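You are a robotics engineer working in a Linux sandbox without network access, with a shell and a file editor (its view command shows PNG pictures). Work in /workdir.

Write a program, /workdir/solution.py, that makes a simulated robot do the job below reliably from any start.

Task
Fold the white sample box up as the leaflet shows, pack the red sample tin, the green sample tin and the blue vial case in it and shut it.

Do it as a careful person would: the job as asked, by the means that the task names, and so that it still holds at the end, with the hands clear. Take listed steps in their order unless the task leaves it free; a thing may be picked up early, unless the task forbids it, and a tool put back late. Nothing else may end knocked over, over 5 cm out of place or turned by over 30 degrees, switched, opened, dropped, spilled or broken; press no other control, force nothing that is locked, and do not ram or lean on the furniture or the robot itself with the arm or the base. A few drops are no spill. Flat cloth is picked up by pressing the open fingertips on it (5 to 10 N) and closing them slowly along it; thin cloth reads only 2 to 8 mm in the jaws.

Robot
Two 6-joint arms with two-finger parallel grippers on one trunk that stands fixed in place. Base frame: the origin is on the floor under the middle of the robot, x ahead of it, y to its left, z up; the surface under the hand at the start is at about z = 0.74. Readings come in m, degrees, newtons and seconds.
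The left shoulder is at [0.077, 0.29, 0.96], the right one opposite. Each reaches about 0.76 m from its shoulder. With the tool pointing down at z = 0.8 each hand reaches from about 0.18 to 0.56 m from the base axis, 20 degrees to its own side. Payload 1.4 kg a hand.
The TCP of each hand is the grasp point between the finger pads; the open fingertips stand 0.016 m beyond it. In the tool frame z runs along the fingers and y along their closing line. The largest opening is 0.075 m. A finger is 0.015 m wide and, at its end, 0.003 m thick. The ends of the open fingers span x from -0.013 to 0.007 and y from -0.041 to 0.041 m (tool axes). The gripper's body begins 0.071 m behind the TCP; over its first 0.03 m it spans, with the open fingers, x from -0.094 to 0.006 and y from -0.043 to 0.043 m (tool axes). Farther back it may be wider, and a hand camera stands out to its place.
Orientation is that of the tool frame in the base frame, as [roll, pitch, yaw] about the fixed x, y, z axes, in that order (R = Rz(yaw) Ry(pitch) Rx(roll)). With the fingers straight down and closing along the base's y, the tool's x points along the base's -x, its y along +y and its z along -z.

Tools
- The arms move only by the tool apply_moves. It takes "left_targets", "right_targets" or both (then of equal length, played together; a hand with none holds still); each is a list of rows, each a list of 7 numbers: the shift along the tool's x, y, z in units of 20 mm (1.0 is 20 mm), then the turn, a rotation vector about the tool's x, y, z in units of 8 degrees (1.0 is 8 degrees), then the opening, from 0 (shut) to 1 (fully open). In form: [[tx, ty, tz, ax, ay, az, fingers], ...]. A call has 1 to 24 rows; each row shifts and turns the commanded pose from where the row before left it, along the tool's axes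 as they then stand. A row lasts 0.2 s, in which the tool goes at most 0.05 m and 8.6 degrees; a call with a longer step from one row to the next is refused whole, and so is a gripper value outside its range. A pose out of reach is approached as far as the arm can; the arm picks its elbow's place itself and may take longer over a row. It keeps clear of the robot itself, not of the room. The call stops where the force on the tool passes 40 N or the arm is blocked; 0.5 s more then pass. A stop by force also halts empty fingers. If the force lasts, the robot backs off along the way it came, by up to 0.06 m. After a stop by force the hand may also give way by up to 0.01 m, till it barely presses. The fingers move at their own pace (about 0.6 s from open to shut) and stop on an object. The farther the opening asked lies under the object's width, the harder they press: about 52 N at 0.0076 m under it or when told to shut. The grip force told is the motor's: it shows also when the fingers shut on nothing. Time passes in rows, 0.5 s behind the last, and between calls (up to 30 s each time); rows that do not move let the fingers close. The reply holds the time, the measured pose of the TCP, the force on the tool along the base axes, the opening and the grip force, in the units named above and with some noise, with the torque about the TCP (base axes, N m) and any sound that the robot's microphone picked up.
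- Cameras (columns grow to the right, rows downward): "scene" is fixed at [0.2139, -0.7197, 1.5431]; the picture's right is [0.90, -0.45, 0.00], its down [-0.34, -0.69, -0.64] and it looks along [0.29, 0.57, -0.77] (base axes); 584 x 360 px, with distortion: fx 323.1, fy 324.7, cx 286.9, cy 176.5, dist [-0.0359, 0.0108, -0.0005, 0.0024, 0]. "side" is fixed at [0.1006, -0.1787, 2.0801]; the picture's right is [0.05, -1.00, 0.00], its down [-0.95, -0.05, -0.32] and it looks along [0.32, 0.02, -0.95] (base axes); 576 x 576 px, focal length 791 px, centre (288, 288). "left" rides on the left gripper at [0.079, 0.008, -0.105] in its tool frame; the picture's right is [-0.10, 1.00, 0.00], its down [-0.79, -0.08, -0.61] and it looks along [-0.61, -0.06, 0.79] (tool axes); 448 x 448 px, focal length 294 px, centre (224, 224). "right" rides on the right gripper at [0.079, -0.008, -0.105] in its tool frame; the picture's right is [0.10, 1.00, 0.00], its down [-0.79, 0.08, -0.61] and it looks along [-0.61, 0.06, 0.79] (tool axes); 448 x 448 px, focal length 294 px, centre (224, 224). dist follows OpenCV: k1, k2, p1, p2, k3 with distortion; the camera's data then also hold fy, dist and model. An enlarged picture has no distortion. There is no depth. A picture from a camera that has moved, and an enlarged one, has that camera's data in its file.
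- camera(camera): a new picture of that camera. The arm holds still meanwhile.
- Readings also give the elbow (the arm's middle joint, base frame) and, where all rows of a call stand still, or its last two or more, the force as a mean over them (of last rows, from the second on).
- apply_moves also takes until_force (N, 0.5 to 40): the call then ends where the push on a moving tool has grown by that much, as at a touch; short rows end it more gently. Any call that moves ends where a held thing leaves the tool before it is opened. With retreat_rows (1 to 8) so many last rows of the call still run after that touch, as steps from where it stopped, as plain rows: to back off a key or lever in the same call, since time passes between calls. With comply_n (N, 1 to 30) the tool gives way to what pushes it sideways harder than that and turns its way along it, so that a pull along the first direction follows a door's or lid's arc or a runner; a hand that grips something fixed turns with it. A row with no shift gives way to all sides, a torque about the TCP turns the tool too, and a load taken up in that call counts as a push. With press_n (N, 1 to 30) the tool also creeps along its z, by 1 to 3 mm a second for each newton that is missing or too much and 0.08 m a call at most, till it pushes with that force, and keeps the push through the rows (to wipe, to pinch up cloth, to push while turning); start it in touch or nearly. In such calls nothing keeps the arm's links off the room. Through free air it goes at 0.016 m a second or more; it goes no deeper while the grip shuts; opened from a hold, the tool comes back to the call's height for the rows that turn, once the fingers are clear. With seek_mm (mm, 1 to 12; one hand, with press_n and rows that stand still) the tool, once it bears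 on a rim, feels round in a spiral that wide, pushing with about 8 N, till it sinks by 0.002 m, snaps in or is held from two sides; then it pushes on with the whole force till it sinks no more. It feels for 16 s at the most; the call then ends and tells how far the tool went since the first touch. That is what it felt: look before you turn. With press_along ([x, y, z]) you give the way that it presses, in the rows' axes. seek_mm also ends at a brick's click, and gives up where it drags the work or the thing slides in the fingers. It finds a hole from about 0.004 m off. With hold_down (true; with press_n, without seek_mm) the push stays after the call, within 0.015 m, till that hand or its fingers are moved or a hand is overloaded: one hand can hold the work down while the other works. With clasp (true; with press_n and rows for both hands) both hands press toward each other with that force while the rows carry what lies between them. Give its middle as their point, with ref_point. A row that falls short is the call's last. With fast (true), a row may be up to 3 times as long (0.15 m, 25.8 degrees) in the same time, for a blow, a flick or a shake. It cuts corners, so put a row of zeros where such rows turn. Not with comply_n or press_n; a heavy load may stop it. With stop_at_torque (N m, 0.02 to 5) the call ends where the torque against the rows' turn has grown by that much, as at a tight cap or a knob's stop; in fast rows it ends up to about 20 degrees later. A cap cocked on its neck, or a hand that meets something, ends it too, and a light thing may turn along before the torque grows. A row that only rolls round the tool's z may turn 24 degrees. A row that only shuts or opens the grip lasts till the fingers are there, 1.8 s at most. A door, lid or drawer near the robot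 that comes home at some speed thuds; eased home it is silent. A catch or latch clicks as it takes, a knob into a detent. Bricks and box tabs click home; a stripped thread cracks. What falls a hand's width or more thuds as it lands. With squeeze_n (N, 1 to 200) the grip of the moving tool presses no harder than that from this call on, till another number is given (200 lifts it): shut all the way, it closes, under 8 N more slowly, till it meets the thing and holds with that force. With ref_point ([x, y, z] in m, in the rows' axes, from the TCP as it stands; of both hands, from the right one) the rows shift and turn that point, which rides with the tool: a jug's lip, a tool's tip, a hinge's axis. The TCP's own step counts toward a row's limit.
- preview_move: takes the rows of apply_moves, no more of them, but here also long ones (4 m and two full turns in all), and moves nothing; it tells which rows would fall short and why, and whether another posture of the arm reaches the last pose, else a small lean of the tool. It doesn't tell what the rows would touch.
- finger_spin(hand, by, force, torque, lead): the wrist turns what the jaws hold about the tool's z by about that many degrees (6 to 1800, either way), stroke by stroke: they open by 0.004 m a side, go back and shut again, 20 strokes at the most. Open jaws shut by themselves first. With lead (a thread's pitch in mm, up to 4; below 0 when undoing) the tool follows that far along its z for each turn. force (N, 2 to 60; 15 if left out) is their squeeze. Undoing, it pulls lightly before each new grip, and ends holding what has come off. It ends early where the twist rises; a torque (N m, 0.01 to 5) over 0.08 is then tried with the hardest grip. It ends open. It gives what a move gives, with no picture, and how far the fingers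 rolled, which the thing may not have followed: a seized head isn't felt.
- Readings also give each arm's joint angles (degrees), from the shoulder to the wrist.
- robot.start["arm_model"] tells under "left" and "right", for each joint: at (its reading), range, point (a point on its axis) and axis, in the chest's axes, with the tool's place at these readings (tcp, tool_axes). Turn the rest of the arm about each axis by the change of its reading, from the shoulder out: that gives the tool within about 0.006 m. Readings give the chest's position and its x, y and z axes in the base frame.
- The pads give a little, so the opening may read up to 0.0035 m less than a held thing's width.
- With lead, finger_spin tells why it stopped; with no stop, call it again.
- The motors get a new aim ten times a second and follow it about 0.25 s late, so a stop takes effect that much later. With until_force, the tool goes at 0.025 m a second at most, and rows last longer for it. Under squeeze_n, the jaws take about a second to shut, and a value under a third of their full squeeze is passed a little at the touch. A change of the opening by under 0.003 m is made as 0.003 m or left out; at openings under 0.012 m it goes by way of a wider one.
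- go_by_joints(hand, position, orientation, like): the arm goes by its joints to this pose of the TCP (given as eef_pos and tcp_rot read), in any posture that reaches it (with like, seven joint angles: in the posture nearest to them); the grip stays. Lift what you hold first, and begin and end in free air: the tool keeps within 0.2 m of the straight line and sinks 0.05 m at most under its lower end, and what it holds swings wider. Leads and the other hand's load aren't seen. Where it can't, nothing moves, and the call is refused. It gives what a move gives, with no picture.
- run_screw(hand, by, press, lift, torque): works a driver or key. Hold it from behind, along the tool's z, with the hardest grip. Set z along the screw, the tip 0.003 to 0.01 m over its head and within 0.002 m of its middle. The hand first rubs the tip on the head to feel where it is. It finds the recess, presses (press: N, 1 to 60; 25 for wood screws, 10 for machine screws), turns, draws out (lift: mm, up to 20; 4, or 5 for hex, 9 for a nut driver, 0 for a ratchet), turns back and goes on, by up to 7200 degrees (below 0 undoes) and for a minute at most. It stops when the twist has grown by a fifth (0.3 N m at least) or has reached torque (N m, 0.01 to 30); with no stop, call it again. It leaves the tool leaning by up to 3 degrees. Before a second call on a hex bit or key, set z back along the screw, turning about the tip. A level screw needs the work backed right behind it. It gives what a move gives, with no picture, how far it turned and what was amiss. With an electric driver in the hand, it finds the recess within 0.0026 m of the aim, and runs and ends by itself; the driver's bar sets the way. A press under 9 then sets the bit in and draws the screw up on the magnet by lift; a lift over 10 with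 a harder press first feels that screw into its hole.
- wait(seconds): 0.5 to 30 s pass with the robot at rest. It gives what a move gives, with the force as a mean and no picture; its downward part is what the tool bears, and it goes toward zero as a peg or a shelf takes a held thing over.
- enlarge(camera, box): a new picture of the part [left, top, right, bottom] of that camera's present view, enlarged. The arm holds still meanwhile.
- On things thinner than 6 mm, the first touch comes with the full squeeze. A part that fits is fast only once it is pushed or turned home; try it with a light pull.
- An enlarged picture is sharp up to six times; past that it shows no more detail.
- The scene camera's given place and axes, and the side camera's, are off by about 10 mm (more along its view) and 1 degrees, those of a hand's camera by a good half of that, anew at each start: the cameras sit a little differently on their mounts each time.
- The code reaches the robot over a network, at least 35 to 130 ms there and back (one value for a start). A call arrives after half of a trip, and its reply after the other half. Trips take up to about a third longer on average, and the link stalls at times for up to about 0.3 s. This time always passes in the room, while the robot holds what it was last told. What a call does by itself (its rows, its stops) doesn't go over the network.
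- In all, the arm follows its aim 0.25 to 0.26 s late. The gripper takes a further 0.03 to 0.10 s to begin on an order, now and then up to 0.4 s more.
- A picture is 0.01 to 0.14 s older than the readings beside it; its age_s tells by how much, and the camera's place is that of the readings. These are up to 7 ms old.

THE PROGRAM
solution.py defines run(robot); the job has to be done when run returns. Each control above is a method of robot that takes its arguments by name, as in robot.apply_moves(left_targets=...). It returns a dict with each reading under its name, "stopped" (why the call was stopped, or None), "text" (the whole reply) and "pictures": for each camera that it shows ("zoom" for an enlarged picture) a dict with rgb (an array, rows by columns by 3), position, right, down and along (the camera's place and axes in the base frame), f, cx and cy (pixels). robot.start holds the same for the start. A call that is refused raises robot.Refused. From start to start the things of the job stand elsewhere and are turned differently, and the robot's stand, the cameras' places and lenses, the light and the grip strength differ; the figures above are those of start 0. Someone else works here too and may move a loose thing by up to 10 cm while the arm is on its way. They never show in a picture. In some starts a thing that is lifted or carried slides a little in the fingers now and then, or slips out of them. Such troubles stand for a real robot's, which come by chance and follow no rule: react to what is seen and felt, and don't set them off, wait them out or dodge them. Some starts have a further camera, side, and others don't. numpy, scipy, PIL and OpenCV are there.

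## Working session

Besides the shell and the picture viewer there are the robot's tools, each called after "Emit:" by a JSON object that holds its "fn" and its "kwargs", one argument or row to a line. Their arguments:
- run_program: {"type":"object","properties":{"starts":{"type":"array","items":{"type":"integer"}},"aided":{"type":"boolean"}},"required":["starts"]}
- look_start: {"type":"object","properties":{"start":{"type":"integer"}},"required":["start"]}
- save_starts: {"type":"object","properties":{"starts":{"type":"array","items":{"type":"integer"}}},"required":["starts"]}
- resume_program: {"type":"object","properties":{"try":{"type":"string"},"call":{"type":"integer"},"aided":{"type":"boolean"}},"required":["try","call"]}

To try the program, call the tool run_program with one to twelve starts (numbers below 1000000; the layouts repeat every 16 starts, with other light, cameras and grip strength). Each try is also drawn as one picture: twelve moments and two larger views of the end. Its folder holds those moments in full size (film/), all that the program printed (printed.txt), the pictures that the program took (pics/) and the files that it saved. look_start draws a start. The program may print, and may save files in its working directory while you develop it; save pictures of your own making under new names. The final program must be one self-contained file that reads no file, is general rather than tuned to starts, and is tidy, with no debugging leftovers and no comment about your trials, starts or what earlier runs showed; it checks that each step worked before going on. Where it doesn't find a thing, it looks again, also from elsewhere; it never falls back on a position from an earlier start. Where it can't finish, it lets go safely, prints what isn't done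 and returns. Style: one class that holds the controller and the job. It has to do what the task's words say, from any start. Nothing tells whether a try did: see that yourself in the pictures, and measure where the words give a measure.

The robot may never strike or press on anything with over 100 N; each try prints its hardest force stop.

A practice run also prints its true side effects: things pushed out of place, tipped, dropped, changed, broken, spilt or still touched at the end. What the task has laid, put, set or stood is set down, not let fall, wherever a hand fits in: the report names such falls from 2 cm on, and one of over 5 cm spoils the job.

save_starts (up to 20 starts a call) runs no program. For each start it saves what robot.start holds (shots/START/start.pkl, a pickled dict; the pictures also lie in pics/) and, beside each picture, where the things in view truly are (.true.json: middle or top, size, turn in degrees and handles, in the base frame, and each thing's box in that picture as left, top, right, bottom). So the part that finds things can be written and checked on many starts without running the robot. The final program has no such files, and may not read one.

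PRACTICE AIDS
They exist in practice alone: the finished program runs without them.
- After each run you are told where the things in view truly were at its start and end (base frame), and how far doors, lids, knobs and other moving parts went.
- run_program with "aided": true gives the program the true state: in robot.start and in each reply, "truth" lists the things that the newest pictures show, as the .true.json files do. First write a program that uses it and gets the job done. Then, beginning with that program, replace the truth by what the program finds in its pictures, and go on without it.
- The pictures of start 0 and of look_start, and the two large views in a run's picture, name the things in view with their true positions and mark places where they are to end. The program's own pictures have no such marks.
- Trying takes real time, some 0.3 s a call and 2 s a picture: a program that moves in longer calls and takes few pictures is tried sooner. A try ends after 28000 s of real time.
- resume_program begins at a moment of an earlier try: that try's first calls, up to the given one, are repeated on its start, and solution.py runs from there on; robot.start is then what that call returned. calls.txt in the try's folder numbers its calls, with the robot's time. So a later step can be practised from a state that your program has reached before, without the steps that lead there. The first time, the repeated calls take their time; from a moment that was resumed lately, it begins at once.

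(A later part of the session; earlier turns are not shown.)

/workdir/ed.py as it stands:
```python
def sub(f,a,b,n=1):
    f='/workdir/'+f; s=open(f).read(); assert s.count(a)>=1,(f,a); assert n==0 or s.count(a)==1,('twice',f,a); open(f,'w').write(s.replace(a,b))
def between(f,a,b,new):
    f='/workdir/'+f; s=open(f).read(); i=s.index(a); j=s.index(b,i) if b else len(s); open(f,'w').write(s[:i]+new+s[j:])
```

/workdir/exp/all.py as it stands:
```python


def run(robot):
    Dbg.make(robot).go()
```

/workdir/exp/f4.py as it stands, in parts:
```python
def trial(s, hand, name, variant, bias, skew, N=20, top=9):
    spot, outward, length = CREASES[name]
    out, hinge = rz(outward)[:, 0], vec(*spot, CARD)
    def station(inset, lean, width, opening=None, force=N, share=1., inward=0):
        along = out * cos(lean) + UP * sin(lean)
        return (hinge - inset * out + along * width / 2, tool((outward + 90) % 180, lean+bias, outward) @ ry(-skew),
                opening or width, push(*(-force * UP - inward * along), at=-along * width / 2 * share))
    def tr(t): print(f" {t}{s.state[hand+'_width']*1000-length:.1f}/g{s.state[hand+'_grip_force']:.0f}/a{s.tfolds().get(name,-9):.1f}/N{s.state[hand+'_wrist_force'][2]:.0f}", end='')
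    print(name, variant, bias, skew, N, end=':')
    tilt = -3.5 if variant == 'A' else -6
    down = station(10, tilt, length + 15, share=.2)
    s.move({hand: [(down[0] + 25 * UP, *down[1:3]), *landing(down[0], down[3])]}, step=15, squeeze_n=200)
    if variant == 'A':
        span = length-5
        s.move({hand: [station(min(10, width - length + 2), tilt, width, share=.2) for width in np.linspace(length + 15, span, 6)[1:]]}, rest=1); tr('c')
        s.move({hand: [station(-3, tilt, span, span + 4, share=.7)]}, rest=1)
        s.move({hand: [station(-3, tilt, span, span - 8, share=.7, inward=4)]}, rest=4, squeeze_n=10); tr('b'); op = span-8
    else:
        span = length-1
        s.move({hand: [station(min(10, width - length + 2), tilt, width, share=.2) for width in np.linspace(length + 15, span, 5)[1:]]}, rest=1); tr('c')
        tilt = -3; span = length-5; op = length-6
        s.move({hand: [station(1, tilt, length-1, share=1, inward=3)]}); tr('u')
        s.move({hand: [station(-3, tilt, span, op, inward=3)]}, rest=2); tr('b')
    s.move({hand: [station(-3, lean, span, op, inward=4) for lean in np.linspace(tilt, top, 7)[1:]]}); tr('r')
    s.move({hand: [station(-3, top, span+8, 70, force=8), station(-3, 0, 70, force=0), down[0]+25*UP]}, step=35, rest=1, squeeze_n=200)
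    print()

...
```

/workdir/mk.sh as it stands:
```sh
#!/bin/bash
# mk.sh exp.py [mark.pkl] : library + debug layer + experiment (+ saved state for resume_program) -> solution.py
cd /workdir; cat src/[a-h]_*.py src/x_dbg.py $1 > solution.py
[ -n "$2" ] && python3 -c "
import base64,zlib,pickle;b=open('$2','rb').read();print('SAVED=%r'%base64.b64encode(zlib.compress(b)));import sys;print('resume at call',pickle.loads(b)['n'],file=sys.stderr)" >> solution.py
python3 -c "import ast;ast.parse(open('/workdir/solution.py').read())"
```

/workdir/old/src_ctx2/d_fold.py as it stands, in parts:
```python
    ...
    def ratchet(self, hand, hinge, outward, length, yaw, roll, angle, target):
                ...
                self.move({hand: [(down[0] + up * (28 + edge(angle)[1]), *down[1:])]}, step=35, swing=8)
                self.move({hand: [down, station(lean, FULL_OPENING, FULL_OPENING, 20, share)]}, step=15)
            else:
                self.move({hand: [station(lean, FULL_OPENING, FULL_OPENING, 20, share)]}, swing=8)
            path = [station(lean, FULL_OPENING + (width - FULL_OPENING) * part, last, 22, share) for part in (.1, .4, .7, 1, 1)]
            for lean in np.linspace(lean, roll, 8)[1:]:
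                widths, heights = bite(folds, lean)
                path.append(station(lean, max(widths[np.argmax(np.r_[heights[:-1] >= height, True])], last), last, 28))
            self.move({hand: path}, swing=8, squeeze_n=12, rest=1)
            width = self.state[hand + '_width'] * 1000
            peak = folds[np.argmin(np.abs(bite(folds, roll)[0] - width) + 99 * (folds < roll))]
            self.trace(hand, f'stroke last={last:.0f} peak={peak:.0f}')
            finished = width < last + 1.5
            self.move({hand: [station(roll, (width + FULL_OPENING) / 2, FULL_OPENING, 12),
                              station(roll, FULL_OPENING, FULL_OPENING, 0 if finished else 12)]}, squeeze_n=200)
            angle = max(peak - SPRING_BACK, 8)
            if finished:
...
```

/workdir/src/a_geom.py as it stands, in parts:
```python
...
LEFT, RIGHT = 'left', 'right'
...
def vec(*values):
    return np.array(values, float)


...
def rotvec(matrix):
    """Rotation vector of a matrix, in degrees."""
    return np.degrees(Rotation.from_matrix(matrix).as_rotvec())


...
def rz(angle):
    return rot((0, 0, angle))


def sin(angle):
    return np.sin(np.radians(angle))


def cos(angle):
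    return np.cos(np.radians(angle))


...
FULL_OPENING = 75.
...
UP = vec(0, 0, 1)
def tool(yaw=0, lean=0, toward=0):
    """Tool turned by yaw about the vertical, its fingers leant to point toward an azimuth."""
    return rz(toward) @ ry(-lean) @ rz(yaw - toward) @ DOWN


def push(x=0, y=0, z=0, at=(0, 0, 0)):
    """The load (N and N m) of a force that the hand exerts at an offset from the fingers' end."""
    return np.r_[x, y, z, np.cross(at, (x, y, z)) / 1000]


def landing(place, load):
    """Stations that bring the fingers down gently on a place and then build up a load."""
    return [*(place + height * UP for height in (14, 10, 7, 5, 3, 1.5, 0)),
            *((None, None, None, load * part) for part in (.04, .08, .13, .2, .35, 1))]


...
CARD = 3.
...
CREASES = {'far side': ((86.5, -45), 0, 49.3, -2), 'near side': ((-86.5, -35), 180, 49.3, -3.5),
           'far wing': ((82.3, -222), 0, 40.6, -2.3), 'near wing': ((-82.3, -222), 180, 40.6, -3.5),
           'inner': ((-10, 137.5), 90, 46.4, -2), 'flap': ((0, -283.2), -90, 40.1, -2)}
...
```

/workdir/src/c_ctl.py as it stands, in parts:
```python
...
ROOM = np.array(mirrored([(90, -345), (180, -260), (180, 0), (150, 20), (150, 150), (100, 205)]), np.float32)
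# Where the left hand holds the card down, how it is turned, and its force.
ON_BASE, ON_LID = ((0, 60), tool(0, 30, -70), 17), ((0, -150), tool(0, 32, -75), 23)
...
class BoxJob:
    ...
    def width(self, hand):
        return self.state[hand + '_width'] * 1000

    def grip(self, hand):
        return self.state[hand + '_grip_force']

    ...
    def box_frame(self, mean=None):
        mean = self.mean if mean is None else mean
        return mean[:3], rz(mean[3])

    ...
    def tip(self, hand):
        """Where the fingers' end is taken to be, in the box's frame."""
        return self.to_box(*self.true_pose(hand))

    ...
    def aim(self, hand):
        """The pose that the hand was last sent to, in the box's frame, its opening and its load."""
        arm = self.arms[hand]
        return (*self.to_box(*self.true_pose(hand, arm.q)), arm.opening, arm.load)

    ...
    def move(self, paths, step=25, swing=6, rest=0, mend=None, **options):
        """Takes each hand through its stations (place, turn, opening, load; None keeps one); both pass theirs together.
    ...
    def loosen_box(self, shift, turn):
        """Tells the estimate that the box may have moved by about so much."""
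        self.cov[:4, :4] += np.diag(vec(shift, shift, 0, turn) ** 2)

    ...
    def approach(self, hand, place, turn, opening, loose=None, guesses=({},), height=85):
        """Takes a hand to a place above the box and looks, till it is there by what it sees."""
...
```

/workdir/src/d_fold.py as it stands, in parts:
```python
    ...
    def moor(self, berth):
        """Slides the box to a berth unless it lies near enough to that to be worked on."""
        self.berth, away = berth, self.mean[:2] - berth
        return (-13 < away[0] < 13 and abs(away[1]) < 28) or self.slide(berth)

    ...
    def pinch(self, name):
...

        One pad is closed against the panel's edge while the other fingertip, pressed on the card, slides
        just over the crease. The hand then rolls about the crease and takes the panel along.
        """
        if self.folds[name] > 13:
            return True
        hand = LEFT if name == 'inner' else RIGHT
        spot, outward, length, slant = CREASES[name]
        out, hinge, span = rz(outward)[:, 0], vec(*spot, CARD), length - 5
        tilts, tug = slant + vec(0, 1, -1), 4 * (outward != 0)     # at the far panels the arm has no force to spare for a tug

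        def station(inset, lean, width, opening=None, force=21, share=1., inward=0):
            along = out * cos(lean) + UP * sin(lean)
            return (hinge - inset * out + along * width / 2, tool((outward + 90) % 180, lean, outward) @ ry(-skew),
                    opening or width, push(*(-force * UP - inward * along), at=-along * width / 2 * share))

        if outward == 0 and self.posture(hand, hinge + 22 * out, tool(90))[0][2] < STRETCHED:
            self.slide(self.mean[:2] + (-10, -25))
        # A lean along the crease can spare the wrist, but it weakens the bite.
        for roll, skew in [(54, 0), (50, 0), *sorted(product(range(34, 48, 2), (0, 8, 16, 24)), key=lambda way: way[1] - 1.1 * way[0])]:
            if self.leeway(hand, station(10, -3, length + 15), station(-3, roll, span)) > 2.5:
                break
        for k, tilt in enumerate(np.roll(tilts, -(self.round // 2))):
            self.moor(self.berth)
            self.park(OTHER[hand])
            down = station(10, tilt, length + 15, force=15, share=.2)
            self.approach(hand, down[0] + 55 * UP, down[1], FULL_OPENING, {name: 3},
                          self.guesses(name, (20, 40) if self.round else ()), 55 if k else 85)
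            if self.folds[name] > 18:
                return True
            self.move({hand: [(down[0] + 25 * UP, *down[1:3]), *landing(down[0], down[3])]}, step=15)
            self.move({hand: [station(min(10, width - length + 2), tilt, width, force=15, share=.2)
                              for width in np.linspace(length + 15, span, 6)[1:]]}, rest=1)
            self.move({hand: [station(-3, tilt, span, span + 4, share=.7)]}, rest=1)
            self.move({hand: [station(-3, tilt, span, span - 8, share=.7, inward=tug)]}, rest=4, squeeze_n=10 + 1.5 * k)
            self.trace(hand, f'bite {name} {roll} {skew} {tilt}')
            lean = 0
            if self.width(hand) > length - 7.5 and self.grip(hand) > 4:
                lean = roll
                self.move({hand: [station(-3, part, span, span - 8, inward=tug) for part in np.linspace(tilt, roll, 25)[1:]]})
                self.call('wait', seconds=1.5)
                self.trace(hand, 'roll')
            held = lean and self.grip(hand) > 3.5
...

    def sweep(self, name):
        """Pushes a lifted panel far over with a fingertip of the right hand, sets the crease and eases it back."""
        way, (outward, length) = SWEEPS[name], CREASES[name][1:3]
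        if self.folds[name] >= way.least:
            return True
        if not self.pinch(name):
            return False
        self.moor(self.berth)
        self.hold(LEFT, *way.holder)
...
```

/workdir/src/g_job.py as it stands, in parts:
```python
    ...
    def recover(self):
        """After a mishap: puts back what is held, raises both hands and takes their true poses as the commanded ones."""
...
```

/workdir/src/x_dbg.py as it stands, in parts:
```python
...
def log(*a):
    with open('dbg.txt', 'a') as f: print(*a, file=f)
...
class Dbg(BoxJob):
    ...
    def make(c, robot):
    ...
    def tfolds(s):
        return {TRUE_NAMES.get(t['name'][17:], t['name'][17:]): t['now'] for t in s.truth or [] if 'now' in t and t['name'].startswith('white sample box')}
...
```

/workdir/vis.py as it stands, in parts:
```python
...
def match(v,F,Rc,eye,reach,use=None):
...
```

```bash
cd /workdir; cat > bites.py <<'EOF'
"python3 bites.py run-prefix panel"
import re,sys,glob
for f in sorted(glob.glob(f'runs/{sys.argv[1]}*/dbg.txt')):
    L=open(f).read().split('\n'); out=[]
    for i,l in enumerate(L):
        m=re.match(r'(\d+) bite '+sys.argv[2]+r' (\d+) (\d+) (\S+) [lr] .* r \[(.*?)\] F \[(.*?)\] w (\S+) g (\d+)',l)
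        if not m: continue
        s=f'{float(m[4]):.1f}:w{m[7]}g{m[8]}'
        r=re.match(r'\d+ roll .* F \[(.*?)\] w (\S+) g (\d+)',L[i+1])
        s+=('>OK' if int(r[3])>3 else '>x') if r else ''
        out.append(s)
    print(f[14:-8],' '.join(out[:int(sys.argv[3]) if len(sys.argv)>3 else 9]))
EOF
for p in "far wing" "far side" "near wing" "near side" flap inner; do echo $p; python3 bites.py 084 "$p"; done; grep "bite far wing" runs/084_start117/dbg.txt | head -3 | cut -c1-200
```

```text
far wing
113 -2.3:w37.8g10>OK
114 -2.3:w36.7g12>OK
115 -2.3:w36.0g12>OK
116 -2.3:w36.3g12>x -1.3:w36.5g16>x -3.3:w37.4g13>OK
117 -2.3:w36.9g6>x -1.3:w36.9g14>x -3.3:w36.6g14>x -2.3:w36.9g12>x -1.3:w37.2g15>x -3.3:w36.9g14>x -1.3:w36.0g12>x -3.3:w36.3g12>x -2.3:w37.2g14>x
119 -2.3:w36.7g14>OK
120 -2.3:w36.7g14>OK
124 -2.3:w37.1g10>x -1.3:w37.1g10>x -3.3:w36.5g12>x -2.3:w37.1g10>x -1.3:w37.1g13>x -3.3:w38.1g9>x -1.3:w37.9g10>x -3.3:w37.4g13>x -2.3:w37.8g13>x
far side
113 -2.0:w36.9g4 -1.0:w46.5g12>OK
114 -2.0:w46.2g6>OK
115 -2.0:w45.6g12>OK
116 -2.0:w45.8g13>OK
117 -2.0:w45.6g6>OK
119 -2.0:w46.2g11>OK
120 -2.0:w45.6g14>OK
124 -2.0:w46.6g9>OK
near wing
113 -3.5:w36.3g12>OK
114 -3.5:w36.0g13>OK
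115 -3.5:w35.7g12>OK
116 -3.5:w35.5g9>OK
117 -3.5:w36.3g12>x -2.5:w36.3g16>x -4.5:w34.5g15>x -3.5:w36.6g12>OK
119 -3.5:w37.2g7>OK
120 -3.5:w37.0g13>OK
124 -3.5:w36.6g10>OK
near side
113 -3.5:w45.6g13>OK
114 -3.5:w45.5g12>OK
115 -3.5:w45.3g13>OK
116 -2.5:w45.2g12>OK
117 -3.5:w45.6g12>OK
119 -3.5:w45.9g11>OK
120 -3.5:w46.2g13>OK
124 -3.5:w45.6g11>OK
flap
113 -2.0:w36.3g13>OK
114 -2.0:w36.0g12>OK
115 -2.0:w35.7g12>x -1.0:w36.3g16>OK
116 -2.0:w35.9g12>x -1.0:w36.7g15>OK
117 
119 -2.0:w37.1g11>OK
120 -2.0:w35.4g13>OK
124 -2.0:w36.3g12>OK
inner
113 -2.0:w41.1g10>OK
114 -2.0:w41.5g12>OK
115 -2.0:w42.5g14>OK
116 -2.0:w41.2g11>OK
117 
119 -2.0:w42.3g10>OK
120 -2.0:w42.9g14>OK
124 -2.0:w42.6g14>OK
161 bite far wing 54 0 -2.3 r [ 100.  -221.    -3.2] e [-3.3  1.  -5.6] r [0.8 1.2 0.3] F [-1.5  2.1 23.3] w 36.9 g 6 fbe=-39 ns=21 nw=23 | d [-1.1 3.3 0.4 -0.4] t0
172 bite far wing 54 0 -1.2999999999999998 r [  99.1 -219.8   -2.9] e [-4.2  2.2 -5.6] r [ 1.1  1.3 -0.5] F [ 1.   0.7 24.1] w 36.9 g 14 fbe=-39 ffe=-39 ns=21 nw=23 | d [-0.9 4.  0.3 -0. ] t0
183 bite far wing 54 0 -3.3 r [ 101.8 -220.6   -3.2] e [-1.4  1.4 -5.3] r [ 1.1  0.6 -0.6] F [ 1.6  0.5 23.3] w 36.6 g 14 fbe=-39 ns=21 nw=23 | d [-0.2 3.6 0.3 0.1] t0
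```

```bash
cd /workdir && cat > exp/w5.py <<'EOF'
def trial(s, name='far wing', tilt=-2.3, force=21, inward=0, squeeze=10, share=.7, close_force=15, close_share=.2, short=5, top=22, rate=2.3, chunk=2, pull=0):
    hand = RIGHT
    spot, outward, length, slant = CREASES[name]
    out, hinge, span, inset = rz(outward)[:, 0], vec(*spot, CARD), length - short, 2 - short

    def station(inset, lean, width, opening=None, force=force, share=1., inward=0):
        along = out * cos(lean) + UP * sin(lean)
        return (hinge - inset * out + along * width / 2, tool((outward + 90) % 180, lean, outward),
                opening or width, push(*(-force * UP - inward * along), at=-along * width / 2 * share))
    line = []
    def say(tag):
        p, R = s.tip(hand); a = s.aim(hand); F = (vec(*s.state[hand+'_wrist_force'])@s.box_frame()[1])
        line.append(f"{tag} e{(p-a[0])@out:.0f},{(p-a[0])[2]:.0f} l{-rotvec(R @ tool(90).T)[1]:.1f} F{F@out:.0f},{F[2]:.0f} w{s.width(hand):.1f} g{s.grip(hand):.0f} f{s.tfolds().get(name):.1f}")
    down = station(10, tilt, length + 15, force=close_force, share=close_share)
    s.approach(hand, down[0] + 55 * UP, down[1], FULL_OPENING, {name: 3}, height=55)
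    s.move({hand: [(down[0] + 25 * UP, *down[1:3]), *landing(down[0], down[3])]}, step=15)
    s.move({hand: [station(min(10, width - length + 2), tilt, width, force=close_force, share=close_share) for width in np.linspace(length + 15, span, 6)[1:]]}, rest=1)
    s.move({hand: [station(inset, tilt, span, span + 4, share=share)]}, rest=1)
    s.move({hand: [station(inset, tilt, span, span - 8, share=share, inward=inward)]}, rest=4, squeeze_n=squeeze); say('bite')
    a = np.arange(tilt, top, rate)
    for k in range(1, len(a), chunk):
        s.move({hand: [station(inset, x, span, span - 8, inward=inward) for x in a[k:k+chunk]]}); say(''); lean = a[k:k+chunk][-1]
        if s.grip(hand) < 2: break
    ok, top = s.grip(hand) > 2, lean
    log('T', name, f'tilt {tilt} N {force} in {inward} sq {squeeze} short {short}:', ' |'.join(line))
    s.move({hand: [station(inset, top, span + 6, span + 11, 12)]}, rest=1, squeeze_n=200)
    free = station(inset, top, span + 6, span + 11, 0)
    s.move({hand: [free, free[0] + 16 * UP, (down[0] + 60 * UP, down[1], FULL_OPENING)]}, step=30, swing=8, rest=1)
    s.loosen_box(4, 1)
    return ok or s.tfolds().get(name) > 2


def run(robot):
    s = Dbg.make(robot)
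    for k in PLAN:
        s.moor(s.berth)
        try:
            if trial(s, **k): break
        except Mishap as m: log('MISHAP', m); s.recover()

PLAN = [dict(), dict(tilt=-3), dict(squeeze=15), dict(short=2.5, squeeze=12), dict(short=0, squeeze=12), dict(short=-5, squeeze=12)]
EOF
grep MARK runs/084_start117/dbg.txt | tail -1; ./mk.sh exp/w5.py runs/084_start117/mark_13.pkl
```

```text
MARK 13 call 155 t=319resume at call 155
```

Emit:
{"fn": "resume_program", "kwargs": {
  "try": "084_start117",
  "call": 155,
  "aided": true
}}

```text
start 117: the program ran to its end; ended at 391 s after 46 calls; force stops 0; side effects: none; picture: runs/085_start117/film.png
truly, at the start (base frame, m): white sample box middle [0.492, -0.259, 0.741], turned -179.0 degrees; red sample tin middle [0.477, -0.009, 0.75], turned 140.0 degrees; white sample box inside top [0.493, -0.261, 0.743], turned -179.0 degrees; green sample tin middle [0.501, 0.12, 0.75], turned 150.0 degrees; blue vial case middle [0.597, 0.014, 0.75], turned -170.0 degrees; white sample box right front ear middle [0.38, -0.153, 0.741], turned to -0.0 degrees (shut 90.0, open 0.0); white sample box right side middle [0.381, -0.261, 0.741], turned to 0.0 degrees (shut 90.0, open 0.0); white sample box front wall middle [0.491, -0.153, 0.741], turned to -0.0 degrees (shut 90.0, open 0.0); white sample box wall top middle [0.491, -0.125, 0.741], turned to -0.0 degrees (shut 90.0, open 0.0); white sample box right back ear middle [0.383, -0.366, 0.741], turned to 0.0 degrees (shut 90.0, open 0.0); white sample box inner wall middle [0.491, -0.098, 0.741], turned to 0.0 degrees (shut 90.0, open 0.0); white sample box back wall middle [0.494, -0.366, 0.741], turned to -0.0 degrees (shut 90.0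, open 0.0); white sample box left front ear middle [0.602, -0.151, 0.741], turned to -0.0 degrees (shut 90.0, open 0.0); white sample box left side middle [0.604, -0.258, 0.741], turned to 0.0 degrees (shut 90.0, open 0.0); white sample box right lid wing middle [0.394, -0.471, 0.741], turned to 0.0 degrees (shut 90.0, open 0.0); white sample box lid middle [0.495, -0.467, 0.741], turned to 0.0 degrees (shut 90.0, open 0.0)
truly, at the end (base frame, m): white sample box middle [0.404, -0.097, 0.742], turned -179.0 degrees; red sample tin middle [0.381, 0.247, 0.75], turned 80.0 degrees; white sample box inside top [0.404, -0.098, 0.743], turned -179.0 degrees; green sample tin middle [0.308, 0.248, 0.75], turned 135.0 degrees; blue vial case middle [0.597, 0.014, 0.75], turned -170.0 degrees; white sample box left lid wing middle [0.509, -0.305, 0.743], turned to 5.5 degrees (shut 90.0, open 0.0); white sample box lid middle [0.408, -0.304, 0.741], turned to 0.1 degrees (shut 90.0, open 0.0); white sample box left back ear middle [0.511, -0.194, 0.765], turned to -38.9 degrees (shut 90.0, open 0.0); white sample box lid flap middle [0.41, -0.4, 0.742], turned to 0.4 degrees (shut 90.0, open 0.0); white sample box back wall middle [0.406, -0.203, 0.742], turned to -0.1 degrees (shut 90.0, open 0.0); white sample box right lid wing middle [0.309, -0.309, 0.749], turned to 22.8 degrees (shut 90.0, open 0.0); white sample box left side middle [0.491, -0.095, 0.766], turned to 88.2 degrees (shut 90.0, open 0.0); white sample box right back ear middle [0.297, -0.205, 0.75], turned to 0.3 degrees (shut 90.0, open 0.0); white sample box inner wall middle [0.401, 0.065, 0.742], turned to 0.0 degrees (shut 90.0, open 0.0); white sample box right side middle [0.294, -0.099, 0.75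], turned to 20.7 degrees (shut 90.0, open 0.0); box leaflet middle [0.829, -0.223, 0.873], turned -88.0 degrees
truly, parts that move: white sample box right front ear turns from 90 (shut) to 0 (open) degrees: -0 at the start, -0 to 0.5 on the way, 0.5 at the end; white sample box right side turns from 90 (shut) to 0 (open) degrees: 0 at the start, 0 to 46.9 on the way, 20.7 at the end; white sample box front wall turns from 90 (shut) to 0 (open) degrees: -0 at the start, -0 to 0.6 on the way, 0.4 at the end; white sample box wall top turns from 90 (shut) to 0 (open) degrees: -0 at the start, -0 to 0.4 on the way, 0.2 at the end; white sample box right back ear turns from 90 (shut) to 0 (open) degrees: 0 at the start, 0 to 0.4 on the way, 0.3 at the end; white sample box inner wall turns from 90 (shut) to 0 (open) degrees: 0 at the start, 0 to 0.1 on the way, 0 at the end; white sample box back wall turns from 90 (shut) to 0 (open) degrees: -0 at the start, -0.2 to 0.2 on the way, -0.1 at the end; white sample box left front ear turns from 90 (shut) to 0 (open) degrees: -0 at the start, -74.9 to 0.4 on the way, -39 at the end
```

```bash
cd /workdir && grep -v "look r ok" runs/085_start117/dbg.txt | cut -c1-400
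```

```text
T far wing tilt -2.3 N 21 in 0 sq 10 short 5: bite e-4,-6 l-3.5 F1,23 w36.0 g12 f0.2 | e-4,-5 l1.7 F3,18 w36.0 g12 f5.4 | e-4,-5 l6.0 F3,18 w36.0 g12 f9.5 | e-7,-6 l9.9 F2,17 w27.6 g0 f0.1
T far wing tilt -3 N 21 in 0 sq 10 short 5: bite e-2,-6 l-3.7 F2,23 w37.2 g6 f0.2 | e-1,-5 l1.7 F3,17 w35.4 g14 f5.6 | e-2,-4 l5.8 F5,18 w35.4 g14 f9.7 | e-6,-5 l9.9 F2,16 w27.0 g0 f0.1
T far wing tilt -2.3 N 21 in 0 sq 15 short 5: bite e-4,-6 l-3.5 F-1,22 w36.6 g14 f0.2 | e-3,-5 l1.5 F3,18 w36.6 g14 f5.2 | e-4,-5 l6.2 F2,18 w36.6 g14 f9.9 | e-5,-5 l10.6 F3,15 w33.9 g0 f0.1
T far wing tilt -2.3 N 21 in 0 sq 12 short 2.5: bite e-3,-6 l-3.3 F2,24 w39.3 g16 f1.0 | e-3,-5 l2.0 F3,17 w39.0 g15 f6.4 | e-3,-5 l6.3 F2,18 w39.0 g14 f10.8 | e-4,-5 l10.6 F3,17 w38.7 g14 f15.4 | e-4,-4 l15.3 F3,16 w38.4 g11 f20.0 | e-5,-4 l19.8 F3,13 w38.1 g9 f24.5
```

```bash
cd /workdir && sed -i 's/^PLAN = .*/PLAN = [dict(short=3, squeeze=12, top=55, chunk=6)] * 3/; s/            if trial(s, \*\*k): break/            if trial(s, **k):\n                trial(s, "flap", tilt=-2, inward=4, **k); break/' exp/w5.py && ./mk.sh exp/w5.py runs/084_start117/mark_13.pkl
```

```text
resume at call 155
```

Emit:
{"fn": "resume_program", "kwargs": {
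  "try": "084_start117",
  "call": 155,
  "aided": true
}}

```text
start 117: the program ran to its end; ended at 369 s after 25 calls; force stops 0; side effects: none; picture: runs/086_start117/film.png
truly, at the start (base frame, m): white sample box middle [0.492, -0.259, 0.741], turned -179.0 degrees; red sample tin middle [0.477, -0.009, 0.75], turned 140.0 degrees; white sample box inside top [0.493, -0.261, 0.743], turned -179.0 degrees; green sample tin middle [0.501, 0.12, 0.75], turned 150.0 degrees; blue vial case middle [0.597, 0.014, 0.75], turned -170.0 degrees; white sample box right front ear middle [0.38, -0.153, 0.741], turned to -0.0 degrees (shut 90.0, open 0.0); white sample box right side middle [0.381, -0.261, 0.741], turned to 0.0 degrees (shut 90.0, open 0.0); white sample box front wall middle [0.491, -0.153, 0.741], turned to -0.0 degrees (shut 90.0, open 0.0); white sample box wall top middle [0.491, -0.125, 0.741], turned to -0.0 degrees (shut 90.0, open 0.0); white sample box right back ear middle [0.383, -0.366, 0.741], turned to 0.0 degrees (shut 90.0, open 0.0); white sample box inner wall middle [0.491, -0.098, 0.741], turned to 0.0 degrees (shut 90.0, open 0.0); white sample box back wall middle [0.494, -0.366, 0.741], turned to -0.0 degrees (shut 90.0, open 0.0); white sample box left front ear middle [0.602, -0.151, 0.741], turned to -0.0 degrees (shut 90.0, open 0.0); white sample box left side middle [0.604, -0.258, 0.741], turned to 0.0 degrees (shut 90.0, open 0.0); white sample box right lid wing middle [0.394, -0.471, 0.741], turned to 0.0 degrees (shut 90.0, open 0.0); white sample box lid middle [0.495, -0.467, 0.741], turned to 0.0 degrees (shut 90.0, open 0.0)
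truly, at the end (base frame, m): white sample box middle [0.411, -0.092, 0.742], turned -179.0 degrees; red sample tin middle [0.381, 0.247, 0.75], turned 80.0 degrees; white sample box inside top [0.411, -0.094, 0.743], turned -179.0 degrees; green sample tin middle [0.308, 0.248, 0.75], turned 135.0 degrees; blue vial case middle [0.597, 0.014, 0.75], turned -170.0 degrees; white sample box lid flap middle [0.415, -0.395, 0.749], turned to 22.1 degrees (shut 90.0, open 0.0); white sample box lid middle [0.414, -0.3, 0.741], turned to 0.1 degrees (shut 90.0, open 0.0); white sample box left lid wing middle [0.514, -0.301, 0.748], turned to 20.9 degrees (shut 90.0, open 0.0); white sample box right lid wing middle [0.315, -0.304, 0.749], turned to 22.8 degrees (shut 90.0, open 0.0); white sample box back wall middle [0.413, -0.199, 0.742], turned to -0.1 degrees (shut 90.0, open 0.0); white sample box left back ear middle [0.517, -0.191, 0.765], turned to -39.0 degrees (shut 90.0, open 0.0); white sample box right back ear middle [0.303, -0.2, 0.75], turned to 0.3 degrees (shut 90.0, open 0.0); white sample box inner wall middle [0.409, 0.069, 0.742], turned to 0.0 degrees (shut 90.0, open 0.0); white sample box left side middle [0.498, -0.091, 0.766], turned to 88.1 degrees (shut 90.0, open 0.0); white sample box wall top middle [0.409, 0.042, 0.742], turned to 0.2 degrees (shut 90.0, open 0.0); white sample box right front ear middle [0.3, 0.013, 0.75], turned to 0.5 degrees (shut 90.0, open 0.0)
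truly, parts that move: white sample box right front ear turns from 90 (shut) to 0 (open) degrees: -0 at the start, -0 to 0.5 on the way, 0.5 at the end; white sample box right side turns from 90 (shut) to 0 (open) degrees: 0 at the start, 0 to 20.8 on the way, 20.7 at the end; white sample box front wall turns from 90 (shut) to 0 (open) degrees: -0 at the start, -0 to -0 on the way, -0 at the end; white sample box wall top turns from 90 (shut) to 0 (open) degrees: -0 at the start, -0 to 0.2 on the way, 0.2 at the end; white sample box right back ear turns from 90 (shut) to 0 (open) degrees: 0 at the start, 0 to 0.3 on the way, 0.3 at the end; white sample box inner wall turns from 90 (shut) to 0 (open) degrees: 0 at the start, 0 to 0 on the way, 0 at the end; white sample box back wall turns from 90 (shut) to 0 (open) degrees: -0 at the start, -0.1 to -0 on the way, -0.1 at the end; white sample box left front ear turns from 90 (shut) to 0 (open) degrees: -0 at the start, -39 to -0 on the way, -39 at the end
```

```bash
cd /workdir && grep -v "look r ok" runs/086_start117/dbg.txt | cut -c1-400
```

```text
   MSG 165 stopped in row 6 (right hand): the held thing left the tool; the commanded pose is now the measured one
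T far wing tilt -2.3 N 21 in 0 sq 12 short 3: bite e-4,-6 l-3.4 F2,23 w39.0 g14 f1.0 | e-4,-4 l10.8 F3,16 w38.4 g13 f15.3 | e-5,-3 l24.4 F2,11 w37.8 g9 f28.9 | e-5,-4 l38.2 F-2,17 w37.5 g8 f42.2 | e-6,-5 l51.2 F-7,14 w28.8 g0 f21.0
T flap tilt -2 N 21 in 4 sq 12 short 3: bite e-4,-5 l-3.6 F5,23 w37.5 g15 f0.1 | e-3,-4 l7.4 F6,20 w37.2 g12 f13.1 | e-4,-4 l17.9 F4,27 w36.9 g11 f27.1 | e-5,-4 l27.8 F4,25 w36.6 g9 f40.7 | e-5,-4 l38.9 F2,25 w36.6 g9 f55.0
```

```bash
cd /workdir && python3 - <<'EOF'
from ed import *
between('src/d_fold.py', "        out, hinge, span = rz(outward)[:, 0], vec(*spot, CARD), length - 5", "        def station(inset, lean", """        out, hinge = rz(outward)[:, 0], vec(*spot, CARD)
        tug = 4 * (outward != 0)    # at the far panels the arm has no force to spare for a tug

""")
sub('src/d_fold.py', "station(10, -3, length + 15), station(-3, roll, span)) > 2.5", "station(10, -3, length + 15), station(-3, roll, length - 5)) > 2.5")
sub('src/d_fold.py', """        for k, tilt in enumerate(np.roll(tilts, -(self.round // 2))):
""", """        for k, (tilt, inset) in enumerate(np.roll(BITES, -(self.round // 2), 0) + (slant, 0)):
            span = length - 2 + inset
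""")
s=open('src/d_fold.py').read()
i=s.index("            self.move({hand: [station(-3, tilt, span, span + 4"); j=s.index("    def sweep")
s=s[:i]+s[i:j].replace("station(-3,","station(inset,").replace("squeeze_n=10 + 1.5 * k","squeeze_n=12")+s[j:]
open('src/d_fold.py','w').write(s)
sub('src/c_ctl.py', """# Where the left hand holds the card down""", """# The ways to pinch a flat panel: the tilt added to its own, and how far short of its crease the inner fingertip stops.
BITES = np.array([(0, -1), (1, -2.5), (-1, -.7)])
# Where the left hand holds the card down""")
EOF
sed -n '/def pinch/,/def sweep/p' src/d_fold.py; ./mk.sh exp/all.py; grep -n "near side" -A12 runs/084_start116/dbg.txt | cut -c1-210 | sed -n 1,34p
```

```text
    def pinch(self, name):
        """Lifts a flat panel's edge well off the table with one hand.

        One pad is closed against the panel's edge while the other fingertip, pressed on the card, slides
        just over the crease. The hand then rolls about the crease and takes the panel along.
        """
        if self.folds[name] > 13:
            return True
        hand = LEFT if name == 'inner' else RIGHT
        spot, outward, length, slant = CREASES[name]
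        out, hinge = rz(outward)[:, 0], vec(*spot, CARD)
        tug = 4 * (outward != 0)    # at the far panels the arm has no force to spare for a tug

        def station(inset, lean, width, opening=None, force=21, share=1., inward=0):
            along = out * cos(lean) + UP * sin(lean)
            return (hinge - inset * out + along * width / 2, tool((outward + 90) % 180, lean, outward) @ ry(-skew),
                    opening or width, push(*(-force * UP - inward * along), at=-along * width / 2 * share))

        if outward == 0 and self.posture(hand, hinge + 22 * out, tool(90))[0][2] < STRETCHED:
            self.slide(self.mean[:2] + (-10, -25))
        # A lean along the crease can spare the wrist, but it weakens the bite.
        for roll, skew in [(54, 0), (50, 0), *sorted(product(range(34, 48, 2), (0, 8, 16, 24)), key=lambda way: way[1] - 1.1 * way[0])]:
            if self.leeway(hand, station(10, -3, length + 15), station(-3, roll, length - 5)) > 2.5:
                break
        for k, (tilt, inset) in enumerate(np.roll(BITES, -(self.round // 2), 0) + (slant, 0)):
            span = length - 2 + inset
            self.moor(self.berth)
            self.park(OTHER[hand])
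            down = station(10, tilt, length + 15, force=15, share=.2)
            self.approach(hand, down[0] + 55 * UP, down[1], FULL_OPENING, {name: 3},
                          self.guesses(name, (20, 40) if self.round else ()), 55 if k else 85)
            if self.folds[name] > 18:
                return True
            self.move({hand: [(down[0] + 25 * UP, *down[1:3]), *landing(down[0], down[3])]}, step=15)
            self.move({hand: [station(min(10, width - length + 2), tilt, width, force=15, share=.2)
                              for width in np.linspace(length + 15, span, 6)[1:]]}, rest=1)
            self.move({hand: [station(inset, tilt, span, span + 4, share=.7)]}, rest=1)
            self.move({hand: [station(inset, tilt, span, span - 8, share=.7, inward=tug)]}, rest=4, squeeze_n=12)
            self.trace(hand, f'bite {name} {roll} {skew} {tilt}')
            lean = 0
            if self.width(hand) > length - 7.5 and self.grip(hand) > 4:
                lean = roll
                self.move({hand: [station(inset, part, span, span - 8, inward=tug) for part in np.linspace(tilt, roll, 25)[1:]]})
                self.call('wait', seconds=1.5)
                self.trace(hand, 'roll')
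            held = lean and self.grip(hand) > 3.5
            self.move({hand: [station(inset, lean, span + 6, span + 11, 12)]}, rest=1, squeeze_n=200)
            free = station(inset, lean, span + 6, span + 11, 0)
            self.move({hand: [free, free[0] + 16 * UP, (down[0] + 60 * UP, down[1], FULL_OPENING)]}, step=30, swing=8, rest=1)
            self.loosen_box(4, 1)
            self.folds[name] = set_angle(roll) - 2 if held else min(lean, 10)
            if self.gauge(hand, name, (0, 20, 40)) > (13 if held else 18):
                return True
        return False

    def sweep(self, name):
6:edge 274.86845443846767 route namespace(first='near side', second='far side', straight=array([ 404., -100.,    0.]), bench=array([390.,  -8.,   0.]), nearer=array([ 404., -100.]), drawn=array([ 374.6, -241. ,
7-       [ 418. , -241. ,   24. ],
8-       [ 403.5, -241. ,   24. ],
9-       [ 389. , -241. ,   24. ],
10-       [ 374.6, -241. ,   24. ],
11-       [ 374.6, -218.8,   24. ],
12-       [ 374.6, -196.6,   24. ],
13-       [ 374.6, -174.4,   24. ],
14-       [ 374.6, -152.2,   24. ],
15-       [ 374.6, -130. ,   24. ],
16-       [ 380.5, -124. ,   19.2],
17-       [ 386.4, -118. ,   14.4],
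18-       [ 392.2, -112. ,    9.6],
--
53:== 53 t=100 raise the near side  | d [-4.5 -3.2 -0.2 -1.2] t0
54-55 look r ok 144 - 0 dp [-1.7 -6.1 -1.8] dr [-0.6  0.8  0. ] ns=-1(39, 0)
55-   MSG 56 right hand out of reach, approached as far as the arm can: row 16 (row 16: the arm would meet the robot's body; short by 0.009 m and 2.0 degrees)
56-== 56 t=110 MISHAP a move was cut short (right hand out of reach, approached as far as the arm can: row 16 (row 16: the arm would meet the robot's body; short by 0.009 m and 2.0 degrees))  | d [-1.4 -5.9 -0.
57:== 62 t=116 raise the near side  | d [-1.4 -5.9 -0.9 -0.6] t0
58-64 look r ok 175 - 0 dp [-0.6  0.4  0.1] dr [ 0.1 -0.1  0.1] 
59-66 slid r [ 11.5 -27.3   0.9] e [-13.5   6.3  -2.1] r [1.3 2.5 2. ] F [-10.9   4.1  15.3] w 74.9 g 0  | d [ 4.7 -6.2 -0.9 -0.5] t0
60-69 look r ok 169 - 0 dp [ 2.7 -2.3  0.4] dr [ 0.  -0.1  0.1] 
61-71 look r ok 151 - 0 dp [-0.4 -2.5 -0.4] dr [-0.3  0.4 -0. ] ns=-2(39, 0)
62-   MSG 73 stopped in row 6 (right hand): the force on the tool passed its limit at 40 N (the readings are from after the stop); the commanded pose is now the measured one
63-== 73 t=141 MISHAP a move was cut short (stopped in row 6 (right hand): the force on the tool passed its limit at 40 N (the readings are from after the stop); the commanded pose is now the measured one)  | d
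64:== 79 t=147 raise the near side  | d [-0.8 -6.4 -1.1 -0.3] t0
65-81 look r ok 151 - 0 dp [-1.3 -0.6 -0. ] dr [-0.   0.1 -0.1] ns=-2(39, 0)
66-   MSG 83 stopped in row 3 (right hand): the force on the tool passed its limit at 40 N (the readings are from after the stop); the commanded pose is now the measured one
67-== 83 t=155 MISHAP a move was cut short (stopped in row 3 (right hand): the force on the tool passed its limit at 40 N (the readings are from after the stop); the commanded pose is now the measured one) ns=1
68:== 89 t=161 raise the near side ns=1 | d [-0.4 -7.6 -1.1 -0.4] t0
69-92 look r ok 148 - 0 dp [ 0.1  0.6 -0. ] dr [0.  0.  0.2] ns=-2(39, 0)
70:96 bite near side 46 0 -2.5 r [-113.2  -32.    -1.3] e [ 0.8  3.2 -2.9] r [ 1.1 -0.5 -0.3] F [-6.  -1.4 17.6] w 45.2 g 12  | d [-1.7 -7.9 -1.1 -0.2] t0
71-98 roll r [-101.8  -32.3   17.3] e [ 3.1  2.7 -1.6] r [-0.  -0.3 -0.2] F [-6.3  1.1 18.3] w 44.6 g 8 ns=49 | d [-1.7 -7.9 -1.1 -0.2] t0
72-101 look r ok 150 - 1 dp [-0.   0.1 -0.1] dr [-0.   0.1 -0. ] ns=24(38, 1)
```

```bash
cd /workdir && cat > stops.py <<'EOF'
import re,sys,glob
for f in sorted(sum((glob.glob(f'runs/{p}*/dbg.txt') for p in sys.argv[1:]),[])):
    L=[l for l in open(f).read().split('\n') if not l.startswith('MARK')]; step=''
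    for i,l in enumerate(L):
        m=re.match(r'== \d+ t=\d+ ([a-z][a-z ]*[a-z]) ',l)
        if m: step=m[1]
        m=re.match(r'   MSG (\d+) stopped in row (\d+) \((\w+) hand\): the force',l)
        if m:
            p=L[i-1].split(); print(f[5:8],f[14:-8],m[1],'row',m[2],m[3],'|',step,'| after',int(m[1])-int(p[0]) if p[0].isdigit() else p[1],p[1],p[-2:] if p[1]=='look' else '')
EOF
python3 stops.py 076 079 084
```

```text
076 0 35 row 6 right | draw the blank near | after 2 look ['-0.', '0.1]']
076 14 76 row 4 right | break the crease of the near wing | after 2 look ['nw=0(47,', '0)']
076 8 105 row 4 right | break the crease of the near wing | after 2 look ['nw=-1(47,', '0)']
079 101 53 row 5 right | draw the blank near | after 2 look ['-0.', ']']
079 101 63 row 12 right | draw the blank near | after 2 look ['0.', '0.]']
079 102 121 row 3 right | break the crease of the near side | after 2 look ['ns=0(39,', '0)']
079 104 165 row 2 right | break the crease of the far wing | after 2 look ['fw=2(47,', '0)']
079 105 116 row 5 right | break the crease of the near wing | after 2 look ['nw=1(39,', '8)']
079 105 208 row 3 left | break the crease of the inner wall | after 2 look ['inner=0(63,', '0)']
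079 107 81 row 4 right | break the crease of the near wing | after 2 look ['nw=-0(47,', '0)']
079 108 100 row 1 right | break the crease of the near wing | after 4 look ['nw=0(47,', '0)']
079 109 39 row 8 right | draw the blank near | after 2 look ['0.', ']']
079 109 184 row 3 right | break the crease of the flap | after 2 look ['flap=3(52,', '0)']
079 110 75 row 4 right | break the crease of the near wing | after 2 look ['nw=-0(46,', '1)']
079 112 138 row 3 right | break the crease of the far wing | after 2 look ['fw=1(47,', '0)']
084 114 35 row 6 right | slide the blank to the left | after 2 look ['0.2', '0.1]']
084 116 73 row 6 right | raise the near side | after 2 look ['ns=-2(39,', '0)']
084 116 83 row 3 right | raise the near side | after 2 look ['ns=-2(39,', '0)']
084 116 134 row 2 right | break the crease of the near wing | after 4 look ['nw=-1(47,', '0)']
```

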